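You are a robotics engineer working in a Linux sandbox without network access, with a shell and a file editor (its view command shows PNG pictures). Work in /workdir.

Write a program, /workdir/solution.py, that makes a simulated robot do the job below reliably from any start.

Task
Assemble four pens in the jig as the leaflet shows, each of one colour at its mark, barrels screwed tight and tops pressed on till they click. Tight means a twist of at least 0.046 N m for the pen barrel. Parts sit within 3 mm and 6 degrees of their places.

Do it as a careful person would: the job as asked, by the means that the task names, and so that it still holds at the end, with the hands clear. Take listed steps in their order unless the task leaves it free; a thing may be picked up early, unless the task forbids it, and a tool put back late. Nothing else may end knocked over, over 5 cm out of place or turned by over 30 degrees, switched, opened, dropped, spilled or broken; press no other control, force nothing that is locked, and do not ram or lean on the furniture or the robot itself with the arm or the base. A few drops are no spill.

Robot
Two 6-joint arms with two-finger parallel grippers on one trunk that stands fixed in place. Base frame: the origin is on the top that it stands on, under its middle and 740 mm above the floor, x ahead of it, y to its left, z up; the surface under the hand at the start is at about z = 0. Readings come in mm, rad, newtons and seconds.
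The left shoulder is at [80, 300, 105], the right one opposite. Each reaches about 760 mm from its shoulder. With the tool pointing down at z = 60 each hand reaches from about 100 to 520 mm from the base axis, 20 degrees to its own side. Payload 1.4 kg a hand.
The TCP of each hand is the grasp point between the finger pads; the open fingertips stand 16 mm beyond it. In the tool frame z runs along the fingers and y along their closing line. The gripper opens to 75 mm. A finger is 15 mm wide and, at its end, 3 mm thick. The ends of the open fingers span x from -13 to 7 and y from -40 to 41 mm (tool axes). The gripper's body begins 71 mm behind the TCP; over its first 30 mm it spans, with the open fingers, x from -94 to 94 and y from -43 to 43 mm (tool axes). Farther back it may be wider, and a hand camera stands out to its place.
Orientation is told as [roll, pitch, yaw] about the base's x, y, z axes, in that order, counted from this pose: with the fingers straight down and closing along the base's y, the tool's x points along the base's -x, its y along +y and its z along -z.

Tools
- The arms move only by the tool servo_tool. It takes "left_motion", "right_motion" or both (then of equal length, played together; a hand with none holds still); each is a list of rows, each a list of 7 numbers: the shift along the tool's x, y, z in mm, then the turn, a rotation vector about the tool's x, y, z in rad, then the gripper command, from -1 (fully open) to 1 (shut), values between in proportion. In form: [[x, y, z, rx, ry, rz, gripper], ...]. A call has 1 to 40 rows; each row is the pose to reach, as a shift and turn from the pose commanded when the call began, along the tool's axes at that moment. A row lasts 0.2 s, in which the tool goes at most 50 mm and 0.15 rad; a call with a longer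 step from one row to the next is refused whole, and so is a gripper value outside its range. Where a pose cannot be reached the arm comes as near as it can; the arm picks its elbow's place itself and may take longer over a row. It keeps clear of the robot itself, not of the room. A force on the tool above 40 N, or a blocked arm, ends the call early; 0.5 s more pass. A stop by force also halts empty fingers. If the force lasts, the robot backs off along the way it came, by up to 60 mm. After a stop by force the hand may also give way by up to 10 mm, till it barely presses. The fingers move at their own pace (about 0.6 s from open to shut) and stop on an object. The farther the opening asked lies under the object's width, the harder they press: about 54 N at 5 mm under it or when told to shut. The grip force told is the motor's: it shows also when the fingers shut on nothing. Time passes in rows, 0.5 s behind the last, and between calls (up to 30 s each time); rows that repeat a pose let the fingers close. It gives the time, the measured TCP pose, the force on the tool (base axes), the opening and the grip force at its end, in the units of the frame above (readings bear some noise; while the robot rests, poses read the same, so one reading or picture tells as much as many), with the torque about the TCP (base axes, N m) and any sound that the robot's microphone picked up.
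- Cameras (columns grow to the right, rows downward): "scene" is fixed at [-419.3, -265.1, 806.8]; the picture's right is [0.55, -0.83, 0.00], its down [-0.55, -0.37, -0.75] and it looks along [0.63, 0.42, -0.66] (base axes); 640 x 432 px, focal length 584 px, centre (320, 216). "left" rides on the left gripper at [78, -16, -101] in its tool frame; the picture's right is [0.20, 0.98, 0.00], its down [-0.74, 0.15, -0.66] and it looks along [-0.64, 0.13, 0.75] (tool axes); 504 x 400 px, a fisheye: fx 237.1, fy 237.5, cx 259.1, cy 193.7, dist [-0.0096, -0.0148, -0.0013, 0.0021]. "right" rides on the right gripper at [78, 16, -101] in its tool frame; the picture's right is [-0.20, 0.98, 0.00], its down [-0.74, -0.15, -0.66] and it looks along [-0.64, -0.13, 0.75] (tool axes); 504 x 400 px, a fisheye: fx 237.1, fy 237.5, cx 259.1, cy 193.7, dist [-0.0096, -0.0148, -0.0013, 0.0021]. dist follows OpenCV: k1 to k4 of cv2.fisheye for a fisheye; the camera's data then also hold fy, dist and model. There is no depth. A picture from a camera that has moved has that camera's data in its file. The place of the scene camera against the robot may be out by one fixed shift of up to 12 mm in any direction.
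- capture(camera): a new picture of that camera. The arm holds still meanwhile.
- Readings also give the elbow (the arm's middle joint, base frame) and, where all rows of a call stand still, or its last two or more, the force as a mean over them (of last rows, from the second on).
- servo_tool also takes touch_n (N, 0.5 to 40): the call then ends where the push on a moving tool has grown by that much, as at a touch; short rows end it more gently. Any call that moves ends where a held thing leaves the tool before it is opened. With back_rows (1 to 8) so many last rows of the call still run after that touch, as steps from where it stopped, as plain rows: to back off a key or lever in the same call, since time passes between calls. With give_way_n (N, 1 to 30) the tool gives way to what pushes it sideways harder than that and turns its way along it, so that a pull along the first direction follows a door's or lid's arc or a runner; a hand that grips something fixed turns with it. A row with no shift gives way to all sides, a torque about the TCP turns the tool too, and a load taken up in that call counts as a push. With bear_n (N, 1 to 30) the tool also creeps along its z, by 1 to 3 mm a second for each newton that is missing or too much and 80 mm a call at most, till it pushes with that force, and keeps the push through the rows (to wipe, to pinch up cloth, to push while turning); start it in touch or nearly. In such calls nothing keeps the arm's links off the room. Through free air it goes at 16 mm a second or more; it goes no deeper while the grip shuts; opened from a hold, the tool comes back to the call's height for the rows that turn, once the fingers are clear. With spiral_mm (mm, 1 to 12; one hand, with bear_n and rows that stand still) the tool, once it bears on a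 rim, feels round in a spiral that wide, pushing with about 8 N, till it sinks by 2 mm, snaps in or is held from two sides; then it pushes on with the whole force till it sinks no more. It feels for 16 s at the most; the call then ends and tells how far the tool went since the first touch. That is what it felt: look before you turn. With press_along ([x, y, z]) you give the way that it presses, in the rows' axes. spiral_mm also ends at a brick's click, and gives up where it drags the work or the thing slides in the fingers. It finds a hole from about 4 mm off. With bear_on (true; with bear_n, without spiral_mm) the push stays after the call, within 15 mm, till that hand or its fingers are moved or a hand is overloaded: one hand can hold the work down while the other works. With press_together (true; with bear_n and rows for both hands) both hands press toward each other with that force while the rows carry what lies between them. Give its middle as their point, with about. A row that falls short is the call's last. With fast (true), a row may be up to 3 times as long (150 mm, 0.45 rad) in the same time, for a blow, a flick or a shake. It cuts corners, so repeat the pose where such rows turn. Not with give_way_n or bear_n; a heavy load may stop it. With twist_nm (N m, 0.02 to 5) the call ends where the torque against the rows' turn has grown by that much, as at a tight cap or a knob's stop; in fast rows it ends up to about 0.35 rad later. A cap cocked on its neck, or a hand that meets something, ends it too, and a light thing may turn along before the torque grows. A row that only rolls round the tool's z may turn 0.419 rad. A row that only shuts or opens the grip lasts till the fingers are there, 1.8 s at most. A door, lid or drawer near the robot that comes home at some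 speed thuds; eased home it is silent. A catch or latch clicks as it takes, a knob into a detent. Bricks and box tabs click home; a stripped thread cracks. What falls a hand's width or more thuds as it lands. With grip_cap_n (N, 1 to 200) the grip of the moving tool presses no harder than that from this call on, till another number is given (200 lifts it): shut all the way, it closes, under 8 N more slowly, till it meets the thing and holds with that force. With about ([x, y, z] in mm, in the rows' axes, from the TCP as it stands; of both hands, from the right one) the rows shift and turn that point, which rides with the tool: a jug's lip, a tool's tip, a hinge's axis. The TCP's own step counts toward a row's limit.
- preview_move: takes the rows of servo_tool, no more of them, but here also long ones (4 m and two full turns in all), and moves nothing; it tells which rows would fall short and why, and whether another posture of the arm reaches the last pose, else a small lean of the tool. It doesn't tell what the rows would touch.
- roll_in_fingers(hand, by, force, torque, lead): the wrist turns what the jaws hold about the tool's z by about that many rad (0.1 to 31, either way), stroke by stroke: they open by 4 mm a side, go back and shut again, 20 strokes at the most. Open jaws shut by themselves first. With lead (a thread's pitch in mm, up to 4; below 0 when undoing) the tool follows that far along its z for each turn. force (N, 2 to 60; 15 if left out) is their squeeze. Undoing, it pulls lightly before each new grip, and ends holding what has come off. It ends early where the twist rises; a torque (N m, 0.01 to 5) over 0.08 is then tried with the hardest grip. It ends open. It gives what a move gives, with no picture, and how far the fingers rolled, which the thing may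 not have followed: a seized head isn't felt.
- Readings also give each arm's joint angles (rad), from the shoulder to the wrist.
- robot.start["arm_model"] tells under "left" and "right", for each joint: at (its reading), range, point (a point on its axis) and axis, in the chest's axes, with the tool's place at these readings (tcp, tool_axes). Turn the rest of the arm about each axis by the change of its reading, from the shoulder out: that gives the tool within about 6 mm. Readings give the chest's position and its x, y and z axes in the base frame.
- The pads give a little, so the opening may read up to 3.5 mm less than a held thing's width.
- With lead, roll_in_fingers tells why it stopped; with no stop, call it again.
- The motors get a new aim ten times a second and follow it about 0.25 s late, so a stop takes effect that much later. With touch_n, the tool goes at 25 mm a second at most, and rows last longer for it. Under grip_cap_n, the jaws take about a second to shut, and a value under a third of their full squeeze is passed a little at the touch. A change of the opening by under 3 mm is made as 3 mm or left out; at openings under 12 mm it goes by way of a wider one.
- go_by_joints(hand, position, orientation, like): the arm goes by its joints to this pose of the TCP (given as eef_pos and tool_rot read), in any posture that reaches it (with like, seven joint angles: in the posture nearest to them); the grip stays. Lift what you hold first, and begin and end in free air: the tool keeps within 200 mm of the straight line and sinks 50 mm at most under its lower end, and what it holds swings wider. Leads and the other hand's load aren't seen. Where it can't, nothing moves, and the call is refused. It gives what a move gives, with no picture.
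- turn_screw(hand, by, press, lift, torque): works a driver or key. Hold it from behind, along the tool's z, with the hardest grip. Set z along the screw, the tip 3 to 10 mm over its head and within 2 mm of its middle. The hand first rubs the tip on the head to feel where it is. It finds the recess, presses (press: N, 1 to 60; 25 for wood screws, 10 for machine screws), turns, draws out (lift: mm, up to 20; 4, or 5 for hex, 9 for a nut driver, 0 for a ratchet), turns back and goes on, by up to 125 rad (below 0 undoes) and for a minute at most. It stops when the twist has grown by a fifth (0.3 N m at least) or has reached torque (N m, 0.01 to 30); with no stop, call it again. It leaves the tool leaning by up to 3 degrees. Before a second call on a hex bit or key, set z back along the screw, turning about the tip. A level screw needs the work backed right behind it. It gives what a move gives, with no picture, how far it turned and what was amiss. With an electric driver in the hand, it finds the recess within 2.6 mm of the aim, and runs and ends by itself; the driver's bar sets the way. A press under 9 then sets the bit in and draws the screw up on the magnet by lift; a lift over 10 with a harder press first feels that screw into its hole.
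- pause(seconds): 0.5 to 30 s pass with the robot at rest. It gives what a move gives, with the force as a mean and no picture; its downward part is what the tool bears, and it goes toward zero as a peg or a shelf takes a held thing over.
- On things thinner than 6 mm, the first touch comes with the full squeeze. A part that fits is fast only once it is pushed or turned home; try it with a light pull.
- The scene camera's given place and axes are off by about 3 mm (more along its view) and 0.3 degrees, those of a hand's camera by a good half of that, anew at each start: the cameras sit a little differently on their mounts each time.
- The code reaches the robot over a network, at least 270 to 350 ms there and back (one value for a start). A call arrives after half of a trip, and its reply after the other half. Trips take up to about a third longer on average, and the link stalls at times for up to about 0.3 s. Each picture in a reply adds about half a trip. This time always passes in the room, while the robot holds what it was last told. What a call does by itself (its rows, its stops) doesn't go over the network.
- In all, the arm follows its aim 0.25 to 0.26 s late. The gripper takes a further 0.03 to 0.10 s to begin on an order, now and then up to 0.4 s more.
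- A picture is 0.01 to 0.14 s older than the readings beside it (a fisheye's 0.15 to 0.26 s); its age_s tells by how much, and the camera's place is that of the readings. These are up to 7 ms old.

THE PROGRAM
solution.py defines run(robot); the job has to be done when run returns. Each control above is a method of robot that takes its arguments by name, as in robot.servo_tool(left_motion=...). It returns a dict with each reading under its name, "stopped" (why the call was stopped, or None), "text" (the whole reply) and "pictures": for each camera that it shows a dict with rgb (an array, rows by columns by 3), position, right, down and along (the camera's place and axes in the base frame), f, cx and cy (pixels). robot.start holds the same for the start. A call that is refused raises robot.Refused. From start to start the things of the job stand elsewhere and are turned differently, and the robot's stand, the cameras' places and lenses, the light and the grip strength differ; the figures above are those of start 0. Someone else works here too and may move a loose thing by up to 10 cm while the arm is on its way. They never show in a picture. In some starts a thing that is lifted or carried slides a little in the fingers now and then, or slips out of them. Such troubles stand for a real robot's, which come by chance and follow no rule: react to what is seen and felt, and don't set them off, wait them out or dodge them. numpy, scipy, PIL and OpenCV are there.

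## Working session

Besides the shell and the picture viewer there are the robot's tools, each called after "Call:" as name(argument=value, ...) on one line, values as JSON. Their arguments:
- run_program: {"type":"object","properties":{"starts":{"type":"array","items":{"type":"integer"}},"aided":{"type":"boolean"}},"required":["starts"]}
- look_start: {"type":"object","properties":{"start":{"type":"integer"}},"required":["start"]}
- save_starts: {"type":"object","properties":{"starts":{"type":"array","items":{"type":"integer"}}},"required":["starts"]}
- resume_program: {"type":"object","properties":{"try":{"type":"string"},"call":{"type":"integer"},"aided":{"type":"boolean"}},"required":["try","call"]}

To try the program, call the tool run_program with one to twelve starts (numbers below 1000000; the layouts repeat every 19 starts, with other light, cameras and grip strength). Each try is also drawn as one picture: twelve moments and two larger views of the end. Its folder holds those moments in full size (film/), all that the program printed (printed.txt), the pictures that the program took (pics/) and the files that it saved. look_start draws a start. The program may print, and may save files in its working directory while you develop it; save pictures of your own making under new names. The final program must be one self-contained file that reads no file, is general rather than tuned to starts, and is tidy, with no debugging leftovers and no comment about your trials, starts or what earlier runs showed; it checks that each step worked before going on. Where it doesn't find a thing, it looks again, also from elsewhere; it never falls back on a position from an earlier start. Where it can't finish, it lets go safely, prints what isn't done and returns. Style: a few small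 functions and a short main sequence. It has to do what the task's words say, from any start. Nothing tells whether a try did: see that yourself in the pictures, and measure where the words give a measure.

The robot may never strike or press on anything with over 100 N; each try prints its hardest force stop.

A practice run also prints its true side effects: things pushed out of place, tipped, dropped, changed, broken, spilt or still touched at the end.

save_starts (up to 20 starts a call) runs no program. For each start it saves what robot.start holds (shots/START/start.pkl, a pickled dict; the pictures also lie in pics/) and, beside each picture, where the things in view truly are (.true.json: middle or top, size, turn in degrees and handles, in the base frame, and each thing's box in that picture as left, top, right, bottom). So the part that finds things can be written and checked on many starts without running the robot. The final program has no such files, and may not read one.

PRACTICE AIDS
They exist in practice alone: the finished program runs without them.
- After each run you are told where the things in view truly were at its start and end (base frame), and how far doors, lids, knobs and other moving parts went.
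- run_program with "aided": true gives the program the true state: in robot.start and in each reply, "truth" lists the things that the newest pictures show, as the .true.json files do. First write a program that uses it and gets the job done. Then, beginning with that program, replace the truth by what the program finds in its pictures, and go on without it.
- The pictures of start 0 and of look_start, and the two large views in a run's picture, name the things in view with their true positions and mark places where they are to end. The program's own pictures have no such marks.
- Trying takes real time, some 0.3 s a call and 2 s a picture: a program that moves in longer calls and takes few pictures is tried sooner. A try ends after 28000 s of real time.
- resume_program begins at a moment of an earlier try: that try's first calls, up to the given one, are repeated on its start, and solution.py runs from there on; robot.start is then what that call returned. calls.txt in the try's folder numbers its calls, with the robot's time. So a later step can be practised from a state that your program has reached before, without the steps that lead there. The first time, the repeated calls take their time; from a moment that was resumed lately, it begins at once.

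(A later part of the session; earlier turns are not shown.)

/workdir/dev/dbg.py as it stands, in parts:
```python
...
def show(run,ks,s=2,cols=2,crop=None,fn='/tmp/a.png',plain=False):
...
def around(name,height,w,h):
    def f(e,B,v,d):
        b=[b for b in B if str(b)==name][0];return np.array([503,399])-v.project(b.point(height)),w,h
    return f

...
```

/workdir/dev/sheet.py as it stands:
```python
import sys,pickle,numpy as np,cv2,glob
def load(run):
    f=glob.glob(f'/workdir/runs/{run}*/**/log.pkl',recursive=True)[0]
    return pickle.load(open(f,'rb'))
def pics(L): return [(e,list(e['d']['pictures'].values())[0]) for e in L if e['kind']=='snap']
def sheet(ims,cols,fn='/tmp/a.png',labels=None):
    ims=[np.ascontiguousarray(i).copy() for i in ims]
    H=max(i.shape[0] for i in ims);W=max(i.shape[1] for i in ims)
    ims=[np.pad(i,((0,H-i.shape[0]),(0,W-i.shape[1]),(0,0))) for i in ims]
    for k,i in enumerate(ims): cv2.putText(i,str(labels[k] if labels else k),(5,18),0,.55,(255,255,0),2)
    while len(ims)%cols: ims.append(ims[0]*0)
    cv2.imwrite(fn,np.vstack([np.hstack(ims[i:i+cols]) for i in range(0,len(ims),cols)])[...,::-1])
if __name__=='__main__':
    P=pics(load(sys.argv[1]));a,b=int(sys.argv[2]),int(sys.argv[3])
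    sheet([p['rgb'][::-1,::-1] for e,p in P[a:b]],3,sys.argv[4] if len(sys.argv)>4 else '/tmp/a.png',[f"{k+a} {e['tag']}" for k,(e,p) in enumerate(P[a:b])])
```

```bash
cd /workdir/dev && cat src/5_job.py; cat hook.py dbg.py ed.py
```

```text
# ---------------------------------------------------------------- the job

# pinch, nose (the end that goes in first): heights on the part. width, squeeze: of the grasp.
# summit (of the pen so far), mouth (what the nose goes into), seat (the part's foot when in): heights over the table.
# entry: how far the nose is first eased in. symmetry: the turn after which the part fits again.
# headings: of the hand at the rack, turned inward; the best first.
Recipe = namedtuple("Recipe", "pinch nose width squeeze summit mouth seat entry symmetry headings")
RECIPES = {
    "grip": Recipe(42, 0, 12.5, 25, 34, 34, 4, 10, np.pi / 3, (0.6, 1.65, -0.45)),
    "refill": Recipe(86, 0, 4.7, 20, 64, 64, 18, 10, 0.01, (0.5, 0, 1, -0.5)),
    "barrel": Recipe(59, 0, 12.8, 25, 116, 64, 59, 4, 0.01, (0.7, 1.2, 0.2, 1.7)),
    "top": Recipe(40, 22, 12.0, 50, 126, 126, 96.5, 7, 2 * np.pi, (1.22, 1.57, 1.92)),
}
HOVER = 14  # of a part's foot over its pen, on arrival
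AJAR = 36  # the fingers' opening round a part
SCREWED_SEAT = 56
TIGHT = 0.07  # N m more than a free turn takes; the task asks for 0.046


def turned(pose, hold, heading, symmetry):
    """A part's pose, turned by whole symmetries till the hand that holds it points nearest to heading."""
    now = bearing(-(pose @ inv(hold))[:3, 0])
    return pose @ frame(turn=Z * symmetry * np.round(wrap(heading - now) / symmetry))


def on_axis(bench, colour, height):
    """An upright pose on a pen's axis, turned as the parts are to be. Only a refill's free end is a guide."""
    socket = bench.socket(colour)
    guide = [socket, *(part.pose for part in bench.pens[colour] if part.kind != "refill" or height > 90)][-1]
    return upright(apply(guide, Z * (height - guide[2, 3])), bearing(socket[:, 1]))


def carrying(bench, arm, part, height, hold=None):
    """The tool's pose that puts the held part's nose on its pen's axis at some height."""
    recipe, place = RECIPES[part.kind], on_axis(bench, part.colour, height)
    hold = arm.hold if hold is None else hold
    return turned(place, hold, arm.heading(place), recipe.symmetry) @ frame(-Z * recipe.nose) @ inv(hold)


def plan_grasps(bench, part):
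    """Arms, each with a pose on the part from which it reaches the pen too; the nearest and least leaning first."""
    recipe, start = RECIPES[part.kind], upright(part.point(0), bearing(part.pose[:, 0]))
    arms = [arm for arm in bench.arms if start[1, 3] * arm.outward > -CROSSING]
    plans = []
    for arm, (rank, inward) in itertools.product(arms, enumerate(recipe.headings)):
        heading = -arm.outward * inward
        for tilt in np.arange(0.1, 0.85, 0.04):
            hold = PINCH @ inv(attitude(heading * (part.kind == "top"), tilt)) @ frame(-Z * recipe.pinch)
            grasp = turned(start, hold, heading, recipe.symmetry) @ inv(hold)
            end = carrying(bench, arm, part, recipe.summit + recipe.nose + HOVER, hold)
            if min(map(arm.margin, (grasp, frame(35 * Z) @ grasp, end))) > 0.09 and bench.has_room(grasp, AJAR, part):
                far = max(norm(pose[:2, 3] - arm.pivots[0, :2]) for pose in (grasp, end))
                plans.append((tilt + 0.15 * rank + far / 500, arm, frame(-apply(start, Z * recipe.pinch)) @ grasp))
                break
    if not plans:
        raise Trouble("it is out of reach")
    return [plan[1:] for plan in sorted(plans, key=lambda plan: plan[0])]


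def approach(bench, arm, part, grasp, pinch):
    """Brings the open fingers round a part. grasp is the tool's pose about the point to pinch."""
    def goal():
        return frame(part.point(pinch)) @ grasp

    loose = [play_of([part], part.pose, (0.5, 0.5, 0), (0.01, 0.01, 0))] * (part not in bench.pens[part.colour])
    arm.opening = AJAR
    bench.go(arm, arm.raised(goal(), goal()[2, 3] + 35))
    for _ in range(7):
        bench.look([arm], part.colour, loose)
        if bench.support[part] < 5:
            raise Trouble("it is not where it was seen")
        if (abs(apply(inv(arm.pose), goal()[:3, 3])) < (1.8, 1.4, 2.0)).all():
            return
        arm.settle(arm.line(goal(), 12))
    raise Trouble("the hand does not come to rest at it")


def check_hold(arm, part):
    if abs(arm.width - RECIPES[part.kind].width) > 2:
        arm.held = None
        raise Trouble("it is not in the fingers")


def take(arm, part, force):
    arm.hold = inv(arm.pose) @ part.pose
    arm.hold[1, 3] -= apply(arm.hold, Z * RECIPES[part.kind].pinch)[1]
    arm.grip(0, force)
    check_hold(arm, part)


def let_go(arm):
    arm.grip(AJAR)
    arm.held = None
    arm.lift(30, 8)


def pick(bench, part, attempt):
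    """Draws a part out of its rack, or out of a pen where it sits badly; returns the arm that holds it."""
    recipe, plans = RECIPES[part.kind], plan_grasps(bench, part)
    arm, grasp = plans[attempt % len(plans)]
    approach(bench, arm, part, grasp, recipe.pinch)
    take(arm, part, recipe.squeeze)
    arm.held = part
    arm.lift(recipe.summit + HOVER - part.point(0)[2] if bench.at_pen(part) else 36, 6)
    check_hold(arm, part)
    return arm


def nose(arm, part):
    return apply(arm.pose @ arm.hold, Z * RECIPES[part.kind].nose)


def line_up(bench, arm, part, mouth):
    """Hovers the held part's nose just over what it goes into, at that height."""
    def miss():
        return norm((nose(arm, part) - on_axis(bench, part.colour, mouth)[:3, 3])[:2])

    for tries in range(6):
        for _ in range(3):
            arm.settle(arm.line(carrying(bench, arm, part, mouth + 6), 8))
            if miss() < 1.1:
                break
        check_hold(arm, part)
        bench.look([arm, bench.other(arm)], part.colour)
        if miss() < 1.4 + 0.3 * tries:
            return
    raise Trouble("the hand does not come to rest over its pen")


def lower(bench, arm, part, height, pace, **manner):
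    """Lowers the nose along the pen's axis; returns by how much it stays too high."""
    arm.move(arm.line(carrying(bench, arm, part, height), pace), **manner)
    check_hold(arm, part)
    return nose(arm, part)[2] - height


def wobble(bench, arm, part, height):
    """Lets the part's far end circle about its nose, which slips off the rim that it bears on."""
    pivot, pose = on_axis(bench, part.colour, height)[:3, 3], carrying(bench, arm, part, height)
    steps = np.arange(33)
    leans = 0.08 * np.interp(steps, (-1, 2, 24, 32), (0, 1, 1, 0)) * np.exp(1j * steps * np.pi / 5)
    arm.move(arm.through(frame(pivot, (lean.real, lean.imag, 0)) @ frame(-pivot) @ pose for lean in leans), rest=1)
    return lower(bench, arm, part, height, 1, rest=1)


def enter(bench, arm, part, mouth, depth):
    """Eases the nose into what lies at a height, and tells whether it went in."""
    line_up(bench, arm, part, mouth)
    return (lower(bench, arm, part, mouth - depth, 1.5) < depth - 5
            or wobble(bench, arm, part, mouth - depth) < max(depth - 5, 3))


def lead_in(bench, arm, part):
    """Brings a barrel down over the refill, or a top's clip down beside the barrel."""
    recipe = RECIPES[part.kind]
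    if part.kind == "barrel":
        if not enter(bench, arm, part, recipe.summit, 10):
            raise Trouble("it does not go over the refill")
        lower(bench, arm, part, recipe.mouth + 14, 4)
    if part.kind == "top":
        aside = frame(2 * -part.pose[:3, 1] * (1, 1, 0))
        arm.settle(arm.line(aside @ carrying(bench, arm, part, recipe.mouth + recipe.nose + 6)))
        arm.move(arm.line(aside @ carrying(bench, arm, part, recipe.mouth + 8), 3))


def slide_home(bench, arm, part):
    """Slides a part down to its seat, jiggling it; a grip is twisted till its hexagon takes."""
    recipe = RECIPES[part.kind]
    bottom = recipe.seat + recipe.nose
    if recipe.mouth > bottom + 24:
        lower(bench, arm, part, bottom + 14, 4)
    left = lower(bench, arm, part, bottom - 4, 1.5, shake=0.6, rest=6) - 4
    for angle in (0, 0.1, -0.1, 0.25, -0.25, 0.5, -0.5) if part.kind == "grip" else ():
        if left < 3:
            break
        pose = carrying(bench, arm, part, bottom - 4) @ arm.hold @ frame(turn=Z * angle) @ inv(arm.hold)
        arm.move(arm.line(pose, swing=0.03), shake=1, rest=10)
        left = nose(arm, part)[2] - bottom
    return click(arm) if part.kind == "top" else left < 4.5


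def click(arm):
    """Presses a top harder and harder till it is heard to snap in."""
    posture = arm.joints
    for force in (14, 22, 28, 34, 38):
        arm.press(posture, force)
        if "snap" in arm.heard:
            break
    arm.press(posture, 0)
    return "snap" in arm.heard


def check_seat(bench, arm, part):
    """Looks at a part that was let go in its pen. One that stands too high is noted as loose there."""
    recipe = RECIPES[part.kind]
    bench.seat(part, recipe.seat)
    bench.look([arm, bench.other(arm)], part.colour)
    match, rise = max((bench.match(part, frame(rise * Z) @ part.pose), rise) for rise in range(0, 24, 2))
    if part.kind != "top" and (match < 0.3 or rise > 0.7 * recipe.entry):
        bench.unseat(part, rise)
        raise Trouble("it does not sit right")


def insert(bench, arm, part):
    recipe = RECIPES[part.kind]
    arm.heard = ""
    bench.go(arm, carrying(bench, arm, part, recipe.summit + recipe.nose + HOVER))
    check_hold(arm, part)
    bench.stand_by(bench.other(arm), on_axis(bench, part.colour, recipe.summit))
    bench.look([arm, bench.other(arm)], part.colour)
    lead_in(bench, arm, part)
    for _ in range(3):
        if enter(bench, arm, part, recipe.mouth, recipe.entry) and slide_home(bench, arm, part):
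            let_go(arm)
            return check_seat(bench, arm, part)
        lower(bench, arm, part, recipe.mouth + 7, 3)
    raise Trouble("it does not go in")


def back_off(bench, part):
    """After trouble, draws a held part straight out of its pen."""
    recipe = RECIPES[part.kind]
    for arm in bench.arms:
        if arm.held is part:
            part.pose = arm.pose @ arm.hold
            if bench.at_pen(part):
                arm.lift(recipe.summit + HOVER - part.point(0)[2], 5)


def put_back(bench, arm, place):
    """Stands the held part in its rack again."""
    bench.go(arm, frame(40 * Z) @ place @ inv(arm.hold))
    for _ in range(2):
        bench.look([arm], arm.held.colour)
        arm.settle(arm.line(frame(36 * Z) @ place @ inv(arm.hold)))
    arm.move(arm.line(place @ inv(arm.hold), 1.5), shake=1, rest=8)
    arm.held.pose = place
    let_go(arm)


def add(bench, part):
    """Puts a part into its pen, trying again where a step fails."""
    place = part.pose
    for attempt in range(4):
        try:
            return insert(bench, bench.holder(part) or pick(bench, part, attempt), part)
        except Trouble as trouble:
            print(f"{part}: {trouble}")
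            back_off(bench, part)
    if bench.holder(part):
        put_back(bench, bench.holder(part), place)
    raise Trouble("it is not in")


def screw(bench, barrel):
    """Turns a barrel down in strokes, till the fingers slip on it at more than the twist that is asked."""
    socket = bench.socket(barrel.colour)

    def grasp(roll, height):
        return frame(apply(socket, Z * height)) @ attitude(arm.heading(socket) + roll, tilt) @ inv(PINCH)

    for tilt, arm in itertools.product(np.arange(0, 0.4, 0.04), bench.by_distance(socket)):
        if arm.margin(grasp(0, 109)) > 0.07:
            break
    bench.park(bench.other(arm))
    approach(bench, arm, barrel, attitude(arm.heading(socket), tilt) @ inv(PINCH), 50)
    twists, tight = [], False
    while not tight and len(twists) < 20:
        arm.roll(grasp(1.45, 109), 0.26, 32)
        twists.append(arm.roll(grasp(-1.45, 106), 0.2, 0, 28 if len(twists) < 7 else 38))
        tight = len(twists) >= 9 and min(twists[-2:]) - np.median(twists[:5]) > TIGHT
    arm.roll(grasp(0, 109), 0.26, AJAR)
    bench.seat(barrel, SCREWED_SEAT)
    if not tight:
        raise Trouble("it does not get tight")


def straighten(bench, top):
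    """Sets a finished pen upright within the play of its socket."""
    place = apply(bench.socket(top.colour), Z * top.point(40)[2])
    for _ in range(4):
        if norm((top.point(40) - place)[:2]) < 1.5:
            return
        arm, grasp = plan_grasps(bench, top)[0]
        approach(bench, arm, top, grasp, 40)
        take(arm, top, 15)
        for _ in range(4):
            arm.settle(arm.line(frame(place) @ grasp @ frame(apply(inv(grasp), 0 * Z) - apply(arm.hold, 40 * Z))))
            if norm((apply(arm.pose @ arm.hold, 40 * Z) - place)[:2]) < 0.7:
                break
        let_go(arm)
        bench.stand_by(bench.other(arm), top.pose)
        bench.look([arm, bench.other(arm)], top.colour)
    if norm((top.point(40) - place)[:2]) > 3:
        raise Trouble("its pen leans")


def cap(bench, top):
    add(bench, top)
    straighten(bench, top)


def assemble(bench, robot, undone):
    """The leaflet's steps, each for all four pens. A pen with a failed step is left out from there on."""
    for step, kind in (add, "grip"), (add, "refill"), (add, "barrel"), (screw, "barrel"), (cap, "top"):
        rack = bench.rows[kind][0].pose
        for colour in sorted(COLOURS, key=lambda colour: -norm((bench.socket(colour) - rack)[:2, 3])):
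            if colour not in undone and not any(arm.held for arm in bench.arms):
                try:
                    step(bench, bench.part(kind, colour))
                except (Trouble, robot.Refused) as trouble:
                    undone[colour] = f"{kind}: {trouble}"


def run(robot):
    bench, undone = Bench(robot), {}
    bench.survey()
    assemble(bench, robot, undone)
    for arm in bench.arms:
        arm.opening = OPEN
        bench.park(arm)
    print(undone)
import sys, pickle, copy, time, glob
np.set_printoptions(suppress=True, linewidth=200, precision=2)
LOG = []
_print = print
TRACE = open('trace.txt', 'w')
BRIEF = []
def print(*a, **k):
    _print(*a, file=TRACE, flush=True)
    t = ' '.join(map(str, a))
    if not t.startswith((' ', 'PICK', 'INSERT', 'SCREW', 'STRAIGHTEN', 'TIMES')) or t.startswith('   STOP'): BRIEF.append(f"{BASE[0] + len(CALLS)}:{t[:110]}")
CALLS = []
BASE = [0]
TIMES = {}
T0 = time.time()
def snap(bench, tag, views=None):
    views = views or bench.views
    LOG.append(dict(tag=tag, time=bench.arms[0].reply.get('time'), call=BASE[0] + len(CALLS),
        views=[dict(picture=v.picture, pose=v.pose.copy(), hand=v.hand.pose.copy(), width=v.width if hasattr(v,'width') else 75, side=v.arm.side, joints=v.joints, truth=getattr(v,'truth',None)) for v in views],
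        bodies=[(k, b.kind, b.colour, b.pose.copy()) for k, row in bench.rows.items() for b in row],
        pens={c: [p.kind for p in pen] for c, pen in bench.pens.items()}, wobbles={c: [(f.twists, f.amount.copy()) for f in fs] for c, fs in bench.wobbles.items()},
        arms=[dict({k: copy.deepcopy(v) for k, v in vars(a).items() if k not in ('robot', 'held', 'reply')}, held=str(a.held)) for a in bench.arms]))
def revive(robot, run, k):
    e = pickle.load(open(sorted(glob.glob(f'/workdir/runs/{run}*/log.pkl'))[-1], 'rb'))['log'][k]
    b = Bench.__new__(Bench); b.rows = {}; BASE[0] = e['call']
    for row, kind, c, p in e['bodies']:
        b.rows.setdefault(row, []).append(Body(kind, c, FIXTURES[row] if kind == 'fixture' else SHAPES[kind], p))
    b.pens = {c: [b.part(kind, c) for kind in pen] for c, pen in e['pens'].items()}
    b.wobbles = {}
    for c, fs in e['wobbles'].items():
        b.wobbles[c] = [Freedom(m, f[0].T) for m, f in zip((b.pens[c], b.pens[c][-1:]), fs)]
        for w, f in zip(b.wobbles[c], fs): w.amount = f[1]
    b.arms = []
    for d in e['arms']:
        a = Arm.__new__(Arm); vars(a).update(d); a.robot = robot; a.reply = {}
        a.held = next((x for x in b.bodies if str(x) == d['held']), None); b.arms.append(a)
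    return b
class Spy:
    def __init__(s, robot): s.r = robot; s.start = robot.start; s.Refused = robot.Refused; s.last = None; s.t = robot.start.get('time', 0)
    def __getattr__(s, name):
        def call(**kw):
            t = time.time()
            d = getattr(s.r, name)(**kw); s.last = d
            T = TIMES.setdefault(name, [0, 0., 0]); T[0] += 1; T[1] += time.time() - t; T[2] += len(kw.get('left_motion', kw.get('right_motion', [])))
            CALLS.append((name, kw, {k: v for k, v in d.items() if k != 'pictures'}))
            if d.get('stopped'): print('   STOP', name, d['stopped'])
            extra = [l for l in d.get('text', '').split('\n') if any(w in l.lower() for w in ('sound', 'heard', 'short', 'slip', 'left the'))]
            if extra: print('   TEXT', BASE[0] + len(CALLS), extra)
            return d
        return call
_view = Arm.view
def view_(s):
    v = _view(s); v.width = s.width; v.truth = s.robot.last.get('truth'); return v
Arm.view = view_
_centre = Bench.centre
def centre_(s, views):
    _centre(s, views); snap(s, 'survey', views)
    for k, row in s.rows.items():
        print(' ', k, row[0].pose[:2, 3], np.degrees(bearing(row[0].pose[:, 0])).round(1), [b.colour for b in row[1:]],
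              np.degrees([bearing(b.pose[:, 0]) for b in row[1:]]) % 60 if k == 'grip' else '')
    for v in views: print(' ', v.arm.side, 1000 * (v.arm.inverse(v.hand.pose, v.joints) - v.joints))
    for a in s.arms: print(' mount', (a.mount - a.nominal_mount)[:3, 3])
Bench.centre = centre_
def dump():
    print('TIMES', TIMES, 'total', time.time() - T0, 'cpu', time.process_time())
    _print('; '.join(BRIEF)[:600], '| real %.0f' % (time.time() - T0))
    pickle.dump(dict(log=LOG, calls=CALLS), open('log.pkl', 'wb'))

STATE = dict(part=None, step='')
def truth_of(bench, part):
    T = [t for v in bench.views for t in (v.truth or []) if part.kind in t['name']]
    if T:
        t = min(T, key=lambda t: norm(np.array(t['centre']) - part.point({'grip': 30, 'refill': 49, 'barrel': 35, 'top': 27}[part.kind]) + (11, -2, 0)))
        return t['centre'], t['yaw'], t['tilt'], t['foot_top_z']
_look = Bench.look
def look_(s, arms, *a, **k):
    r = _look(s, arms, *a, **k); part = STATE['part']; snap(s, f"{STATE['step']} {part}"); arm = arms[0]
    msg = f"  look {len(LOG) - 1} call {LOG[-1]['call']} sup {s.support.get(part, 0):.0f}/{sum(s.support.values()):.0f}"
    if arm.held is part and part:
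        rc = RECIPES[part.kind]; m = on_axis(s, part.colour, rc.mouth)[:3, 3]
        msg += f" miss {nose(arm, part) - m} lean {part.pose[:2, 2]} hold {apply(inv(PINCH) @ arm.hold, Z * rc.pinch)} {arm.hold[:2, 2]} pen {(m - s.socket(part.colour)[:3, 3])[:2]} foot {part.point(0)[2]:.1f}"
    elif part:
        msg += f" miss {apply(inv(arm.pose @ PINCH), part.point(RECIPES[part.kind].pinch))} foot {part.point(0)[2]:.1f} lean {part.pose[:2, 2]} off {(1000 * arm.offset).round()} sock {(part.point(40) - s.socket(part.colour)[:3, 3])[:2] if s.at_pen(part) else ''}"
    if part and truth_of(s, part): msg += f" TRUE {truth_of(s, part)}"
    print(msg); return r
Bench.look = look_
def trace(name, before=None, after=None, owner=None):
    f = getattr(owner, name) if owner else globals()[name]
    def g(*a, **k):
        if before: before(*a, **k)
        r = f(*a, **k)
        if after: after(r, *a, **k)
        return r
    if owner: setattr(owner, name, g)
    else: globals()[name] = g
def begin(step):
    def f(bench, *a, **k):
        part = next((x for x in a if isinstance(x, Body)), None) or bench.pens[a[0]][2]
        STATE.update(part=part, step=step); print(f"{step.upper()} {part} call {BASE[0] + len(CALLS)} robot {CALLS[-1][2].get('time') if CALLS else 0} real {time.time() - T0:.0f}", flush=True)
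    return f
for name in ('pick', 'insert', 'screw', 'straighten'): trace(name, begin(name))
trace('wobble', after=lambda r, *a: print('  WOBBLE', r))
_match = Bench.match
def match_(s, part, pose):
    r = _match(s, part, pose); MATCH.append(r)
    if len(MATCH) == 12: print('  match', np.array(MATCH)); MATCH.clear()
    return r
MATCH = []
Bench.match = match_
trace('plan_grasps', after=lambda R, *a: print('  plan', [(r[0].side, int(np.degrees(np.arccos(-r[1][2, 2]))), int(np.degrees(bearing(-r[1][:3, 0])))) for r in R]))
trace('lower', after=lambda r, bench, arm, part, height, *a, **k: print(f"  lower {height} left {r:.1f} off {(nose(arm, part) - on_axis(bench, part.colour, height)[:3, 3])[:2]} F {arm.reply[arm.side + '_wrist_force']} w {arm.width}"))
trace('settle', after=lambda r, arm, *a, **k: print('    settle', (arm.pose - arm.aimed_pose)[:3, 3], 1000 * (arm.joints - arm.aim)), owner=Arm)
trace('roll', after=lambda r, arm, pose, swing, opening, *a: print('    roll', opening, a, round(r, 3), (arm.pose - arm.aimed_pose)[:3, 3], (1000 * (arm.joints - arm.aim)).round(), arm.width, arm.reply[arm.side + '_gripper_force']), owner=Arm)
trace('press', after=lambda r, arm, q, F: print('    press', F, arm.reply[arm.side + '_wrist_force'], (1000 * (arm.joints - q)).round(), arm.heard), owner=Arm)
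trace('grip', after=lambda r, arm, *a: print('    grip', a, arm.width, arm.reply[arm.side + '_gripper_force']), owner=Arm)
def post_mortem(bench, part):
    r = bench.arms[0].robot
    for cam in ('scene', 'left', 'right'):
        d = r.capture(camera=cam)
        cv2.imwrite(f'trouble_{BASE[0] + len(CALLS)}_{cam}.png', d['pictures'][cam]['rgb'][..., ::-1])
        print('  truth', cam, [(t['name'], t['centre'], t['yaw'], t['tilt']) for t in d.get('truth') or [] if part.kind in t['name']])
    snap(bench, f'trouble {part}')
trace('back_off', post_mortem)
_run = run
def run(robot):
    try: _run(Spy(robot))
    except Exception as e:
        import traceback; traceback.print_exc(file=TRACE); print('CRASH', repr(e))
    finally: dump()
from core import *
import pickle,time,glob
from sheet import sheet
np.set_printoptions(suppress=True,linewidth=200,precision=2)
class Fake:
    def __init__(s,start): s.start=start
def overlay(v,bodies,s=3,hand=True,targets=None):
    im=cv2.resize((255*(v.picture['rgb']/255.)**.75).astype('uint8'),None,fx=s,fy=s,interpolation=cv2.INTER_CUBIC)
    B=list(dict.fromkeys(list(bodies)+[v.hand]*hand))
    for b in B:
        for so in b.solids:
            V=apply(b.pose,so.points)
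            P,_=silhouette(V,v.pose[:3,3],1.0)
            ok=v.visible(P,np.tile([id(b),id(so)],(len(P),1)),bodies)
            for p in (v.project(P[ok])+.5)*s-.5: cv2.circle(im,(int(round(p[0])),int(round(p[1]))),0,(255,255,0) if so.dark else (0,255,255),-1)
    return im[::-1,::-1]
def viewof(arm,pic):
    arm.robot.capture=lambda camera:{'pictures':{camera:pic}}
    return arm.view()
def loadlog(run):
    f=sorted(glob.glob(f'/workdir/runs/{run}*/log.pkl'))[-1];return pickle.load(open(f,'rb'))
def restore(e):
    B=[Body(kind,c,FIXTURES[k] if kind=='fixture' else SHAPES[kind],p) for k,kind,c,p in e['bodies']]
    V=[View(v['picture'],v['pose'],Body('hand','black',hand_shape(v['width']),v['hand'])) for v in e['views']]
    return B,V
def show(run,ks,s=2,cols=2,crop=None,fn='/tmp/a.png',plain=False):
    L=loadlog(run)['log'] if isinstance(run,str) else run;ims=[];lab=[]
    for k in ks:
        e=L[k];B,V=restore(e)
        for v,d in zip(V,e['views']):
            im=overlay(v,[] if plain else B+([w.hand for w in V] if len(V)<3 else []),s,hand=not plain)
            if crop is not None:
                if callable(crop): c,w,h=crop(e,B,v,d)
                else: c,w,h=np.array(crop[:2]),crop[2],crop[3]
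                im=cv2.getRectSubPix(np.ascontiguousarray(im),(int(w*s),int(h*s)),tuple(map(float,np.array(c)*s)))
            ims.append(im);lab.append(f"{k} {e['tag']} {d['side']}")
    sheet(ims,cols,fn,lab)
def around(name,height,w,h):
    def f(e,B,v,d):
        b=[b for b in B if str(b)==name][0];return np.array([503,399])-v.project(b.point(height)),w,h
    return f

def bench_of(e):
    b = Bench.__new__(Bench); b.rows = {}
    for row, kind, c, p in e['bodies']:
        b.rows.setdefault(row, []).append(Body(kind, c, FIXTURES[row] if kind == 'fixture' else SHAPES[kind], p.copy()))
    b.pens = {c: [b.part(kind, c) for kind in pen] for c, pen in e['pens'].items()}
    b.wobbles = {}
    for c, fs in e['wobbles'].items():
        b.wobbles[c] = [Freedom(m, f[0].T) for m, f in zip((b.pens[c], b.pens[c][-1:]), fs)]
        for w, f in zip(b.wobbles[c], fs): w.amount = f[1].copy()
    b.arms = []
    import copy
    pics={v['side']:v['picture'] for v in e['views']}
    for d in e['arms']:
        a = Arm.__new__(Arm); vars(a).update(copy.deepcopy(d)); a.robot = Fake(None); a.reply = {}
        a.robot.capture=lambda camera:{'pictures':{camera:pics[camera]}}
        a.held = next((x for x in b.bodies if str(x) == d['held']), None); b.arms.append(a)
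    b.eyes=[b.arms[v['side']=='right'] for v in e['views']]
    return b
def sub(f,a,b):
    f='/workdir/dev/src/'+f
    s=open(f).read();assert s.count(a)==1,(f,a,s.count(a));open(f,'w').write(s.replace(a,b))
def cut(f,a,b,new):
    f='/workdir/dev/src/'+f
    s=open(f).read();i=s.index(a);j=s.index(b,i) if b else len(s);open(f,'w').write(s[:i]+new+s[j:])
```

```bash
cd /workdir/runs && ls -d 017* && ls 017_start31 && grep -n -A60 "INSERT blue barrel" 017_start31/trace.txt | cut -c1-330 | head -120
```

```text
017_start13
017_start19
017_start21
017_start22
017_start25
017_start27
017_start28
017_start29
017_start31
017_start33
calls.txt
film
film.png
log.pkl
pics
printed.txt
solution.py
trace.txt
trouble_292_scene.png
trouble_293_left.png
trouble_294_right.png
trouble_323_scene.png
trouble_324_left.png
trouble_325_right.png
trouble_351_scene.png
trouble_352_left.png
trouble_353_right.png
trouble_384_scene.png
trouble_385_left.png
trouble_386_right.png
trouble_447_scene.png
trouble_448_left.png
trouble_449_right.png
trouble_476_scene.png
trouble_477_left.png
trouble_478_right.png
trouble_504_scene.png
trouble_505_left.png
trouble_506_right.png
trouble_533_scene.png
trouble_534_left.png
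trouble_535_right.png
172:INSERT blue barrel call 248 robot 664.6 real 979
173-  look 52 call 256 sup 96/936 miss [-10.71  -6.56  57.51] lean [0.01 0.03] hold [ 0.63  0.11 -2.42] [-0.44 -0.  ] pen [-0.46  0.25] foot 121.5 TRUE ([270.0, 100.0, 154.0], -69.0, 2, [119.0, 190.0])
174-    settle [-0.24 -1.16 -1.88] [ 1.55 -4.71 14.32 -5.72  6.67  0.83]
175-    settle [-0.26 -1.36 -1.97] [-0.41 -2.81 11.11 -2.3   0.83 -2.68]
176-    settle [-0.04 -0.85 -1.  ] [-0.3  -2.03  6.59 -1.56  0.82 -2.55]
177-  look 53 call 261 sup 108/953 miss [ 0.79  0.05 56.59] lean [-0. -0.] hold [ 1.    0.15 -2.53] [-0.43 -0.  ] pen [-0.4   0.34] foot 120.6 TRUE ([280.0, 106.0, 154.0], -70.0, 0, [119.0, 189.0])
178-    settle [ 0.56  0.77 -0.09] [ 0.31  0.54  0.38 -4.05  1.42 -0.26]
179-    settle [-0.17 -0.12  0.16] [ 0.81  0.6  -1.86  2.13  1.74  0.14]
180-  look 54 call 265 sup 102/946 miss [-0.53  1.4  57.92] lean [0. 0.] hold [ 1.08  0.14 -2.84] [-0.43 -0.  ] pen [-0.36  0.28] foot 121.9 TRUE ([279.0, 107.0, 155.0], -70.0, 1, [120.0, 190.0])
181-  lower 106 left -3.8 off [-0.59  0.76] F [3.3, 5.0, 1.1] w 12.7
182-  lower 78 left -3.3 off [-1.62  0.02] F [1.7, 4.4, 3.0] w 12.7
183-    settle [0.05 0.57 0.53] [ 0.73  1.72 -4.47  1.88  0.18 -1.51]
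184-  look 55 call 270 sup 104/836 miss [1.06 1.3  6.11] lean [-0.01 -0.01] hold [ 1.22  0.29 -2.7 ] [-0.42  0.01] pen [ 0.5  -0.95] foot 70.1 TRUE ([281.0, 106.0, 104.0], -70.0, 1, [69.0, 139.0])
185-    settle [ 0.19 -0.64 -1.18] [-1.05  0.21  3.73 -1.26  0.17  0.5 ]
186-  look 56 call 273 sup 107/875 miss [-0.49 -0.26  4.6 ] lean [ 0. -0.] hold [ 1.31  0.36 -2.56] [-0.42  0.01] pen [ 0.93 -1.46] foot 68.6 TRUE ([280.0, 104.0, 102.0], -70.0, 1, [67.0, 138.0])
187-  lower 60 left 0.1 off [-1.05  0.15] F [-0.5, -2.5, -2.1] w 12.7
188-  lower 60 left 4.0 off [-1.    0.63] F [-3.0, -3.1, -1.6] w 12.7
189-  WOBBLE 4.001028076618326
190-  lower 71 left 4.9 off [-0.76  1.09] F [1.3, 1.9, 2.7] w 12.7
191-    settle [-0.67  0.07  1.61] [ 1.39 -0.51 -5.62  5.95  0.16  0.1 ]
192-  look 57 call 280 sup 105/888 miss [-0.01  0.36  7.91] lean [-0.   -0.01] hold [ 1.43  0.4  -2.74] [-0.41  0.01] pen [ 0.6  -1.88] foot 71.9 TRUE ([280.0, 104.0, 106.0], -71.0, 1, [71.0, 141.0])
193-  lower 60 left 1.9 off [-0.67  0.58] F [-3.7, -6.9, -3.9] w 12.7
194-  lower 60 left 3.8 off [0.12 0.77] F [-2.5, -4.0, -2.1] w 12.7
195-  WOBBLE 3.753699101077032
196-  lower 71 left 3.7 off [0.43 1.14] F [-1.1, -1.4, -0.6] w 12.7
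197-    settle [-0.17  0.66  1.57] [ 0.4  -1.18 -3.57  0.84 -1.6   0.63]
198-  look 58 call 287 sup 108/893 miss [-0.03  0.7   7.3 ] lean [-0.   -0.01] hold [ 1.64  0.42 -2.71] [-0.41  0.01] pen [ 1.28 -1.97] foot 71.2 TRUE ([280.0, 105.0, 105.0], -71.0, 1, [70.0, 140.0])
199-  lower 60 left 2.4 off [-0.26  1.18] F [1.3, 2.3, 0.6] w 12.7
200-  lower 60 left 3.2 off [-0.16  1.45] F [-2.3, -7.3, -3.6] w 12.7
201-  WOBBLE 3.18440732463408
202-  lower 71 left 3.4 off [-0.15  0.94] F [-1.3, -2.7, -1.4] w 12.7
203-blue barrel: it does not go in
204-  truth scene [('pen barrel', [281.0, 105.0, 109.0], -71.0, 1), ('pen barrel', [305.0, -160.0, 38.0], -90.0, 0), ('pen barrel', [255.0, -160.0, 38.0], -90.0, 0)]
205-  truth left [('pen barrel', [281.0, 105.0, 109.0], -71.0, 1), ('pen barrel', [305.0, -160.0, 38.0], -90.0, 0), ('pen barrel', [255.0, -160.0, 38.0], -90.0, 0)]
206-  truth right [('pen barrel', [281.0, 105.0, 109.0], -71.0, 1), ('pen barrel', [305.0, -160.0, 38.0], -90.0, 0), ('pen barrel', [255.0, -160.0, 38.0], -90.0, 0)]
207:INSERT blue barrel call 295 robot 802.2 real 1121
208-  look 60 call 300 sup 113/826 miss [ 0.27 -4.93 70.74] lean [ 0.01 -0.  ] hold [ 1.54  0.3  -3.82] [-0.42 -0.  ] pen [0.53 1.07] foot 134.7 TRUE ([280.0, 103.0, 168.0], -71.0, 1, [132.0, 203.0])
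209-    settle [0.5  1.03 0.45] [ 0.17  2.21 -4.52 -1.44  0.15  0.6 ]
210-    settle [ 0.34 -0.45  1.  ] [ -0.69   3.31 -10.06   7.95   0.44  -2.85]
211-  look 61 call 304 sup 125/852 miss [ 2.96  5.32 58.31] lean [-0. -0.] hold [ 1.52  0.25 -3.29] [-0.42 -0.  ] pen [ 0.58 -0.96] foot 122.3 TRUE ([282.0, 111.0, 155.0], -70.0, 1, [120.0, 191.0])
212-    settle [ 0.05 -0.33 -3.67] [ 0.04  8.58 -1.15  4.66  1.41  0.16]
213-    settle [-0.8  -0.23  0.93] [ 1.65 -1.25 -1.99  3.33  1.04 -0.09]
214-  look 62 call 308 sup 104/845 miss [ 2.21 -3.14 58.78] lean [-0.  0.] hold [ 1.4   0.24 -3.71] [-0.42 -0.  ] pen [-0.58 -1.13] foot 122.8 TRUE ([281.0, 102.0, 156.0], -71.0, 1, [121.0, 191.0])
215-    settle [-0.12 -0.8  -2.25] [-1.03 -2.64 12.53 -5.62 -0.72  1.17]
216-    settle [ 0.46  0.42 -0.79] [-0.77  0.64  2.52 -3.89 -0.61  1.41]
217-  look 63 call 312 sup 90/824 miss [-2.37 -5.96 57.48] lean [-0.   -0.01] hold [ 1.58  0.25 -3.72] [-0.42 -0.  ] pen [-0.44  1.1 ] foot 121.5 TRUE ([276.0, 102.0, 155.0], -71.0, 1, [119.0, 190.0])
218-    settle [-0.15  0.32  0.88] [ 0.03 -1.48 -0.57 -1.03 -1.34  1.07]
219-  look 64 call 315 sup 104/822 miss [-0.68  6.06 58.47] lean [0. 0.] hold [ 1.43  0.24 -3.4 ] [-0.43 -0.  ] pen [-0.82 -0.74] foot 122.5 TRUE ([278.0, 112.0, 156.0], -70.0, 1, [120.0, 191.0])
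220-    settle [-0.32 -0.97 -1.84] [0.25 2.49 1.75 3.96 2.14 0.81]
221-    settle [-0.29 -0.27 -1.5 ] [ 0.72 -0.61  6.45 -2.65  0.91 -1.41]
222-  look 65 call 319 sup 89/820 miss [-4.89 -2.26 56.53] lean [-0.  0.] hold [ 1.46  0.24 -3.51] [-0.42 -0.  ] pen [ 0.06 -1.29] foot 120.5 TRUE ([275.0, 103.0, 154.0], -70.0, 1, [118.0, 189.0])
223-    settle [-0.56  0.31  1.71] [ 1.88 -6.76  5.21 -5.49  1.35  0.35]
224-  look 66 call 322 sup 105/839 miss [ 1.77 -4.26 59.89] lean [-0. -0.] hold [ 1.22  0.23 -3.5 ] [-0.43 -0.  ] pen [-0.72 -1.38] foot 123.9 TRUE ([281.0, 101.0, 157.0], -71.0, 1, [122.0, 192.0])
225-blue barrel: the hand does not come to rest over its pen
226-  truth scene [('pen barrel', [281.0, 101.0, 157.0], -71.0, 1), ('pen barrel', [305.0, -160.0, 38.0], -90.0, 0), ('pen barrel', [355.0, -160.0, 38.0], -90.0, 0), ('pen barrel', [255.0, -160.0, 38.0], -90.0, 0)]
227-  truth left [('pen barrel', [281.0, 101.0, 157.0], -71.0, 1), ('pen barrel', [305.0, -160.0, 38.0], -90.0, 0), ('pen barrel', [355.0, -160.0, 38.0], -90.0, 0), ('pen barrel', [255.0, -160.0, 38.0], -90.0, 0)]
228-  truth right [('pen barrel', [281.0, 101.0, 157.0], -71.0, 1), ('pen barrel', [305.0, -160.0, 38.0], -90.0, 0), ('pen barrel', [355.0, -160.0, 38.0], -90.0, 0), ('pen barrel', [255.0, -160.0, 38.0], -90.0, 0)]
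229:INSERT blue barrel call 326 robot 881.5 real 1219
230-  look 68 call 331 sup 101/794 miss [-4.53 -8.5  59.43] lean [0.01 0.  ] hold [ 1.63  0.22 -3.35] [-0.42 -0.  ] pen [-1.21  0.36] foot 123.4 TRUE ([274.0, 99.0, 157.0], -70.0, 2, [121.0, 192.0])
231-    settle [0.24 0.54 0.68] [ 0.25  3.58 -8.39  3.79  0.6   0.84]
232-  look 69 call 334 sup 92/810 miss [-5.56  1.48 58.46] lean [0.   0.01] hold [ 1.49  0.22 -3.62] [-0.43 -0.  ] pen [-0.32  0.3 ] foot 122.5 TRUE ([273.0, 109.0, 155.0], -70.0, 1, [120.0, 190.0])
233-    settle [ 0.01 -1.03 -0.7 ] [-1.64 -3.01  7.12 -1.59 -1.46 -0.28]
234-  look 70 call 337 sup 101/827 miss [-2.37  0.62 58.16] lean [-0. -0.] hold [ 1.53  0.24 -3.59] [-0.42 -0.  ] pen [ 1.01 -0.09] foot 122.1 TRUE ([278.0, 108.0, 155.0], -70.0, 1, [119.0, 190.0])
235-    settle [-0.15  0.75  2.21] [ 1.27 -2.97 -2.65 -1.89 -0.16 -2.37]
236-    settle [ 0.36 -0.12 -0.65] [-1.36 -1.89  5.94 -4.52 -1.09  1.49]
237-  look 71 call 341 sup 123/870 miss [ 4.94  0.05 56.44] lean [ 0. -0.] hold [ 1.49  0.22 -3.35] [-0.42 -0.  ] pen [0.36 0.05] foot 120.4 TRUE ([284.0, 108.0, 154.0], -71.0, 1, [119.0, 189.0])
238-    settle [ 0.72 -0.35 -2.69] [-1.91  6.58 -1.18  2.67 -0.48 -0.16]
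239-  look 72 call 344 sup 110/876 miss [ 2.5  -0.55 55.15] lean [0.01 0.  ] hold [ 1.53  0.22 -3.39] [-0.42 -0.  ] pen [-0.69 -0.28] foot 119.1 TRUE ([281.0, 107.0, 152.0], -71.0, 2, [117.0, 187.0])
240-    settle [-0.2  -0.93  1.26] [-0.9  -3.6   0.57  2.25 -0.93 -0.66]
241-  look 73 call 347 sup 92/811 miss [-2.65 -4.51 60.28] lean [ 0. -0.] hold [ 1.55  0.26 -3.66] [-0.42 -0.  ] pen [-0.6   1.66] foot 124.2 TRUE ([276.0, 105.0, 156.0], -70.0, 2, [121.0, 192.0])
242-    settle [-0.1  -0.22 -2.01] [-0.09  1.51  4.84 -1.3  -0.14 -0.09]
243-  look 74 call 350 sup 102/818 miss [-1.57  7.41 55.1 ] lean [0.   0.01] hold [ 1.53  0.26 -3.62] [-0.42 -0.  ] pen [-1.24 -0.35] foot 119.1 TRUE ([276.0, 115.0, 152.0], -70.0, 2, [116.0, 187.0])
244-blue barrel: the hand does not come to rest over its pen
245-  truth scene [('pen barrel', [276.0, 115.0, 152.0], -70.0, 2), ('pen barrel', [305.0, -160.0, 38.0], -90.0, 0), ('pen barrel', [355.0, -160.0, 38.0], -90.0, 0), ('pen barrel', [255.0, -160.0, 38.0], -90.0, 0)]
246-  truth left [('pen barrel', [276.0, 115.0, 152.0], -70.0, 2), ('pen barrel', [305.0, -160.0, 38.0], -90.0, 0), ('pen barrel', [355.0, -160.0, 38.0], -90.0, 0), ('pen barrel', [255.0, -160.0, 38.0], -90.0, 0)]
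247-  truth right [('pen barrel', [276.0, 115.0, 152.0], -70.0, 2), ('pen barrel', [305.0, -160.0, 38.0], -90.0, 0), ('pen barrel', [355.0, -160.0, 38.0], -90.0, 0), ('pen barrel', [255.0, -160.0, 38.0], -90.0, 0)]
248:INSERT blue barrel call 354 robot 942.1 real 1297
249-  look 76 call 359 sup 106/790 miss [-5.8   0.24 72.11] lean [-0.01 -0.01] hold [ 1.46  0.3  -3.77] [-0.43  0.  ] pen [-0.26  0.04] foot 136.1 TRUE ([273.0, 108.0, 169.0], -70.0, 1, [134.0, 204.0])
250-    settle [-1.15 -0.5  -1.27] [ 1.91 -6.51 15.32 -7.38  1.03  1.25]
251-    settle [0.32 1.17 5.89] [  0.77  -1.61 -18.53   5.58   0.39   0.31]
252-    settle [-0.24 -0.29 -1.59] [0.44 2.53 1.27 1.64 1.3  1.72]
253-  look 77 call 364 sup 93/814 miss [-2.41  0.74 55.86] lean [-0. -0.] hold [ 1.57  0.27 -3.52] [-0.42 -0.  ] pen [ 0.95 -0.11] foot 119.8 TRUE ([278.0, 108.0, 153.0], -71.0, 1, [118.0, 188.0])
254-    settle [-0.62 -0.49 -5.13] [ 0.53  1.64 16.26 -6.16 -0.45 -0.68]
255-    settle [0.12 0.66 2.05] [ 0.35 -2.61 -2.65 -2.   -0.63 -0.79]
256-    settle [-0.26  0.32  2.83] [  0.74   2.99 -16.16   9.91  -0.43  -0.45]
257-  look 78 call 369 sup 119/859 miss [ 3.98 -0.33 60.44] lean [0. 0.] hold [ 1.41  0.25 -3.45] [-0.42 -0.  ] pen [ 0.05 -0.  ] foot 124.4 TRUE ([283.0, 107.0, 158.0], -72.0, 1, [122.0, 193.0])
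258-    settle [ 0.44 -0.45 -2.67] [-1.65  4.    3.06  0.18 -0.93 -0.18]
259-  look 79 call 372 sup 109/853 miss [ 2.06 -0.76 55.87] lean [0. 0.] hold [ 1.41  0.21 -3.28] [-0.42 -0.  ] pen [-0.79 -0.26] foot 119.9 TRUE ([281.0, 107.0, 153.0], -71.0, 2, [117.0, 188.0])
260-    settle [ 0.09  0.36 -1.81] [ 0.39  4.52 -0.6   0.4   0.32 -0.48]
261-  look 80 call 375 sup 91/817 miss [-4.09 -0.49 55.82] lean [0.   0.01] hold [ 1.29  0.19 -3.16] [-0.42 -0.  ] pen [ 0.3  -0.59] foot 119.8 TRUE ([276.0, 106.0, 153.0], -70.0, 2, [117.0, 188.0])
262-    settle [0.58 0.75 2.03] [ 0.36 -2.84 -1.85 -3.83  1.98  0.89]
263-    settle [ 0.41 -0.1   0.25] [-0.67 -4.09  6.35 -5.78  0.57 -0.06]
264-  look 81 call 379 sup 104/834 miss [ 2.23 -1.47 57.98] lean [ 0. -0.] hold [ 1.22  0.16 -2.8 ] [-0.42 -0.  ] pen [-0.65 -0.45] foot 122.0 TRUE ([281.0, 105.0, 155.0], -71.0, 1, [120.0, 190.0])
265-    settle [-0.47 -1.25 -0.85] [-0.9  -0.78  3.32  3.26 -1.38 -0.77]
266-    settle [-0.17  0.17  0.87] [ 0.78 -2.5   1.09 -1.8   0.43 -1.03]
267-  look 82 call 383 sup 95/810 miss [-1.98 -3.98 59.42] lean [-0.01 -0.01] hold [ 1.38  0.21 -2.83] [-0.42 -0.  ] pen [-0.34  1.78] foot 123.4 TRUE ([277.0, 105.0, 156.0], -71.0, 1, [121.0, 191.0])
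268-blue barrel: the hand does not come to rest over its pen
269-  truth scene [('pen barrel', [277.0, 105.0, 156.0], -71.0, 1), ('pen barrel', [305.0, -160.0, 38.0], -90.0, 0), ('pen barrel', [355.0, -160.0, 38.0], -90.0, 0), ('pen barrel', [255.0, -160.0, 38.0], -90.0, 0)]
270-  truth left [('pen barrel', [277.0, 105.0, 156.0], -71.0, 1), ('pen barrel', [305.0, -160.0, 38.0], -90.0, 0), ('pen barrel', [355.0, -160.0, 38.0], -90.0, 0), ('pen barrel', [255.0, -160.0, 38.0], -90.0, 0)]
271-  truth right [('pen barrel', [277.0, 105.0, 156.0], -71.0, 1), ('pen barrel', [305.0, -160.0, 38.0], -90.0, 0), ('pen barrel', [355.0, -160.0, 38.0], -90.0, 0), ('pen barrel', [255.0, -160.0, 38.0], -90.0, 0)]
272-  look 84 call 391 sup 70/207 miss [ 125.42 -262.     -2.41] lean [-0.05 -0.02] hold [4.03 0.21 1.59] [-0.42  0.01] pen [-0. -0.] foot 61.6 TRUE ([410.0, -156.0, 99.0], -92.0, 5, [64.0, 135.0])
273-    settle [ 3.92  2.9  15.47] [ -1.41 -26.82 -18.51  -1.8  -10.97   5.03]
274-  look 85 call 393 sup 72/205 miss [ 125.98 -261.72   -9.9 ] lean [-0.04 -0.02] hold [4.19 0.23 1.48] [-0.41  0.02] pen [-0. -0.] foot 54.1 TRUE ([411.0, -156.0, 93.0], -92.0, 6, [57.0, 128.0])
275-    settle [ 4.16  2.92 14.78] [  0.25 -30.85  -9.86 -12.27  -6.13   8.26]
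276-    grip (36,) 35.8 0.0
277-PICK red barrel call 397 robot 1067.7 real 1455
278-  plan [('right', 17, 40), ('right', 17, 69), ('right', 17, 11), ('left', 28, -39), ('right', 17, 97), ('left', 26, -68), ('left', 35, -11), ('left', 30, -97)]
279-  look 86 call 401 sup 62/720 miss [ 2.12 -0.93 28.26] foot 3.0 lean [-0. -0.] off [-33.  -2.   8.  17.  11.  13.] sock  TRUE ([305.0, -160.0, 38.0], -90.0, 0, [3.0, 73.0])
280-    settle [-3.64 -1.07 -5.53] [-0.66 10.62 10.33  0.78 -5.69 -0.28]
281-  look 87 call 403 sup 62/676 miss [-4.79 -0.7  -4.4 ] foot 3.0 lean [0. 0.] off [-35.   1.   4.  19.  11.  13.] sock  TRUE ([305.0, -160.0, 38.0], -90.0, 0, [3.0, 73.0])
282-    settle [-3.04 -0.58 -4.03] [ 0.85  7.09  8.08  1.02 -3.96  0.44]
283-  look 88 call 405 sup 63/681 miss [-3.96 -1.66 -3.1 ] foot 3.0 lean [0. 0.] off [-35.   2.   4.  19.  11.  13.] sock  TRUE ([305.0, -160.0, 38.0], -90.0, 0, [3.0, 73.0])
284-    settle [-0.17 -0.08 -1.98] [ 0.14 10.4  -2.85  2.81 -0.22 -1.57]
285-  look 89 call 407 sup 62/676 miss [-0.92 -0.23 -1.89] foot 3.0 lean [0. 0.] off [-35.   0.   6.  18.  10.  12.] sock  TRUE ([305.0, -160.0, 38.0], -90.0, 0, [3.0, 73.0])
286-    grip (0, 25) 12.7 23.4
287-INSERT red barrel call 409 robot 1102.4 real 1487
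288-  look 90 call 415 sup 106/1098 miss [-10.24  -5.73  58.99] lean [0.03 0.02] hold [-0.38 -0.12 -2.61] [-0.28  0.  ] pen [0.08 0.07] foot 123.0 TRUE ([270.0, 44.0, 157.0], -74.0, 2, [121.0, 192.0])
289-    settle [-0.47  0.05  1.08] [-0.58  0.83 -5.85  4.79 -4.55 -2.15]
290-  look 91 call 418 sup 113/1077 miss [ 0.28  1.72 59.33] lean [-0.   -0.01] hold [-0.08 -0.09 -2.97] [-0.28  0.  ] pen [-0.42 -0.68] foot 123.3 TRUE ([280.0, 50.0, 157.0], -74.0, 0, [122.0, 192.0])
291-    settle [-0.82 -0.93 -3.5 ] [-0.67  1.54 11.39 -1.58 -3.   -1.22]
```

```bash
cd /workdir/dev && python3 -c "
from dbg import *
show('017_start31',[56,57,58,59,60,61],s=3,cols=4,crop=around('blue grip',70,130,170),plain=True)
"
```

```text
(no output)
```

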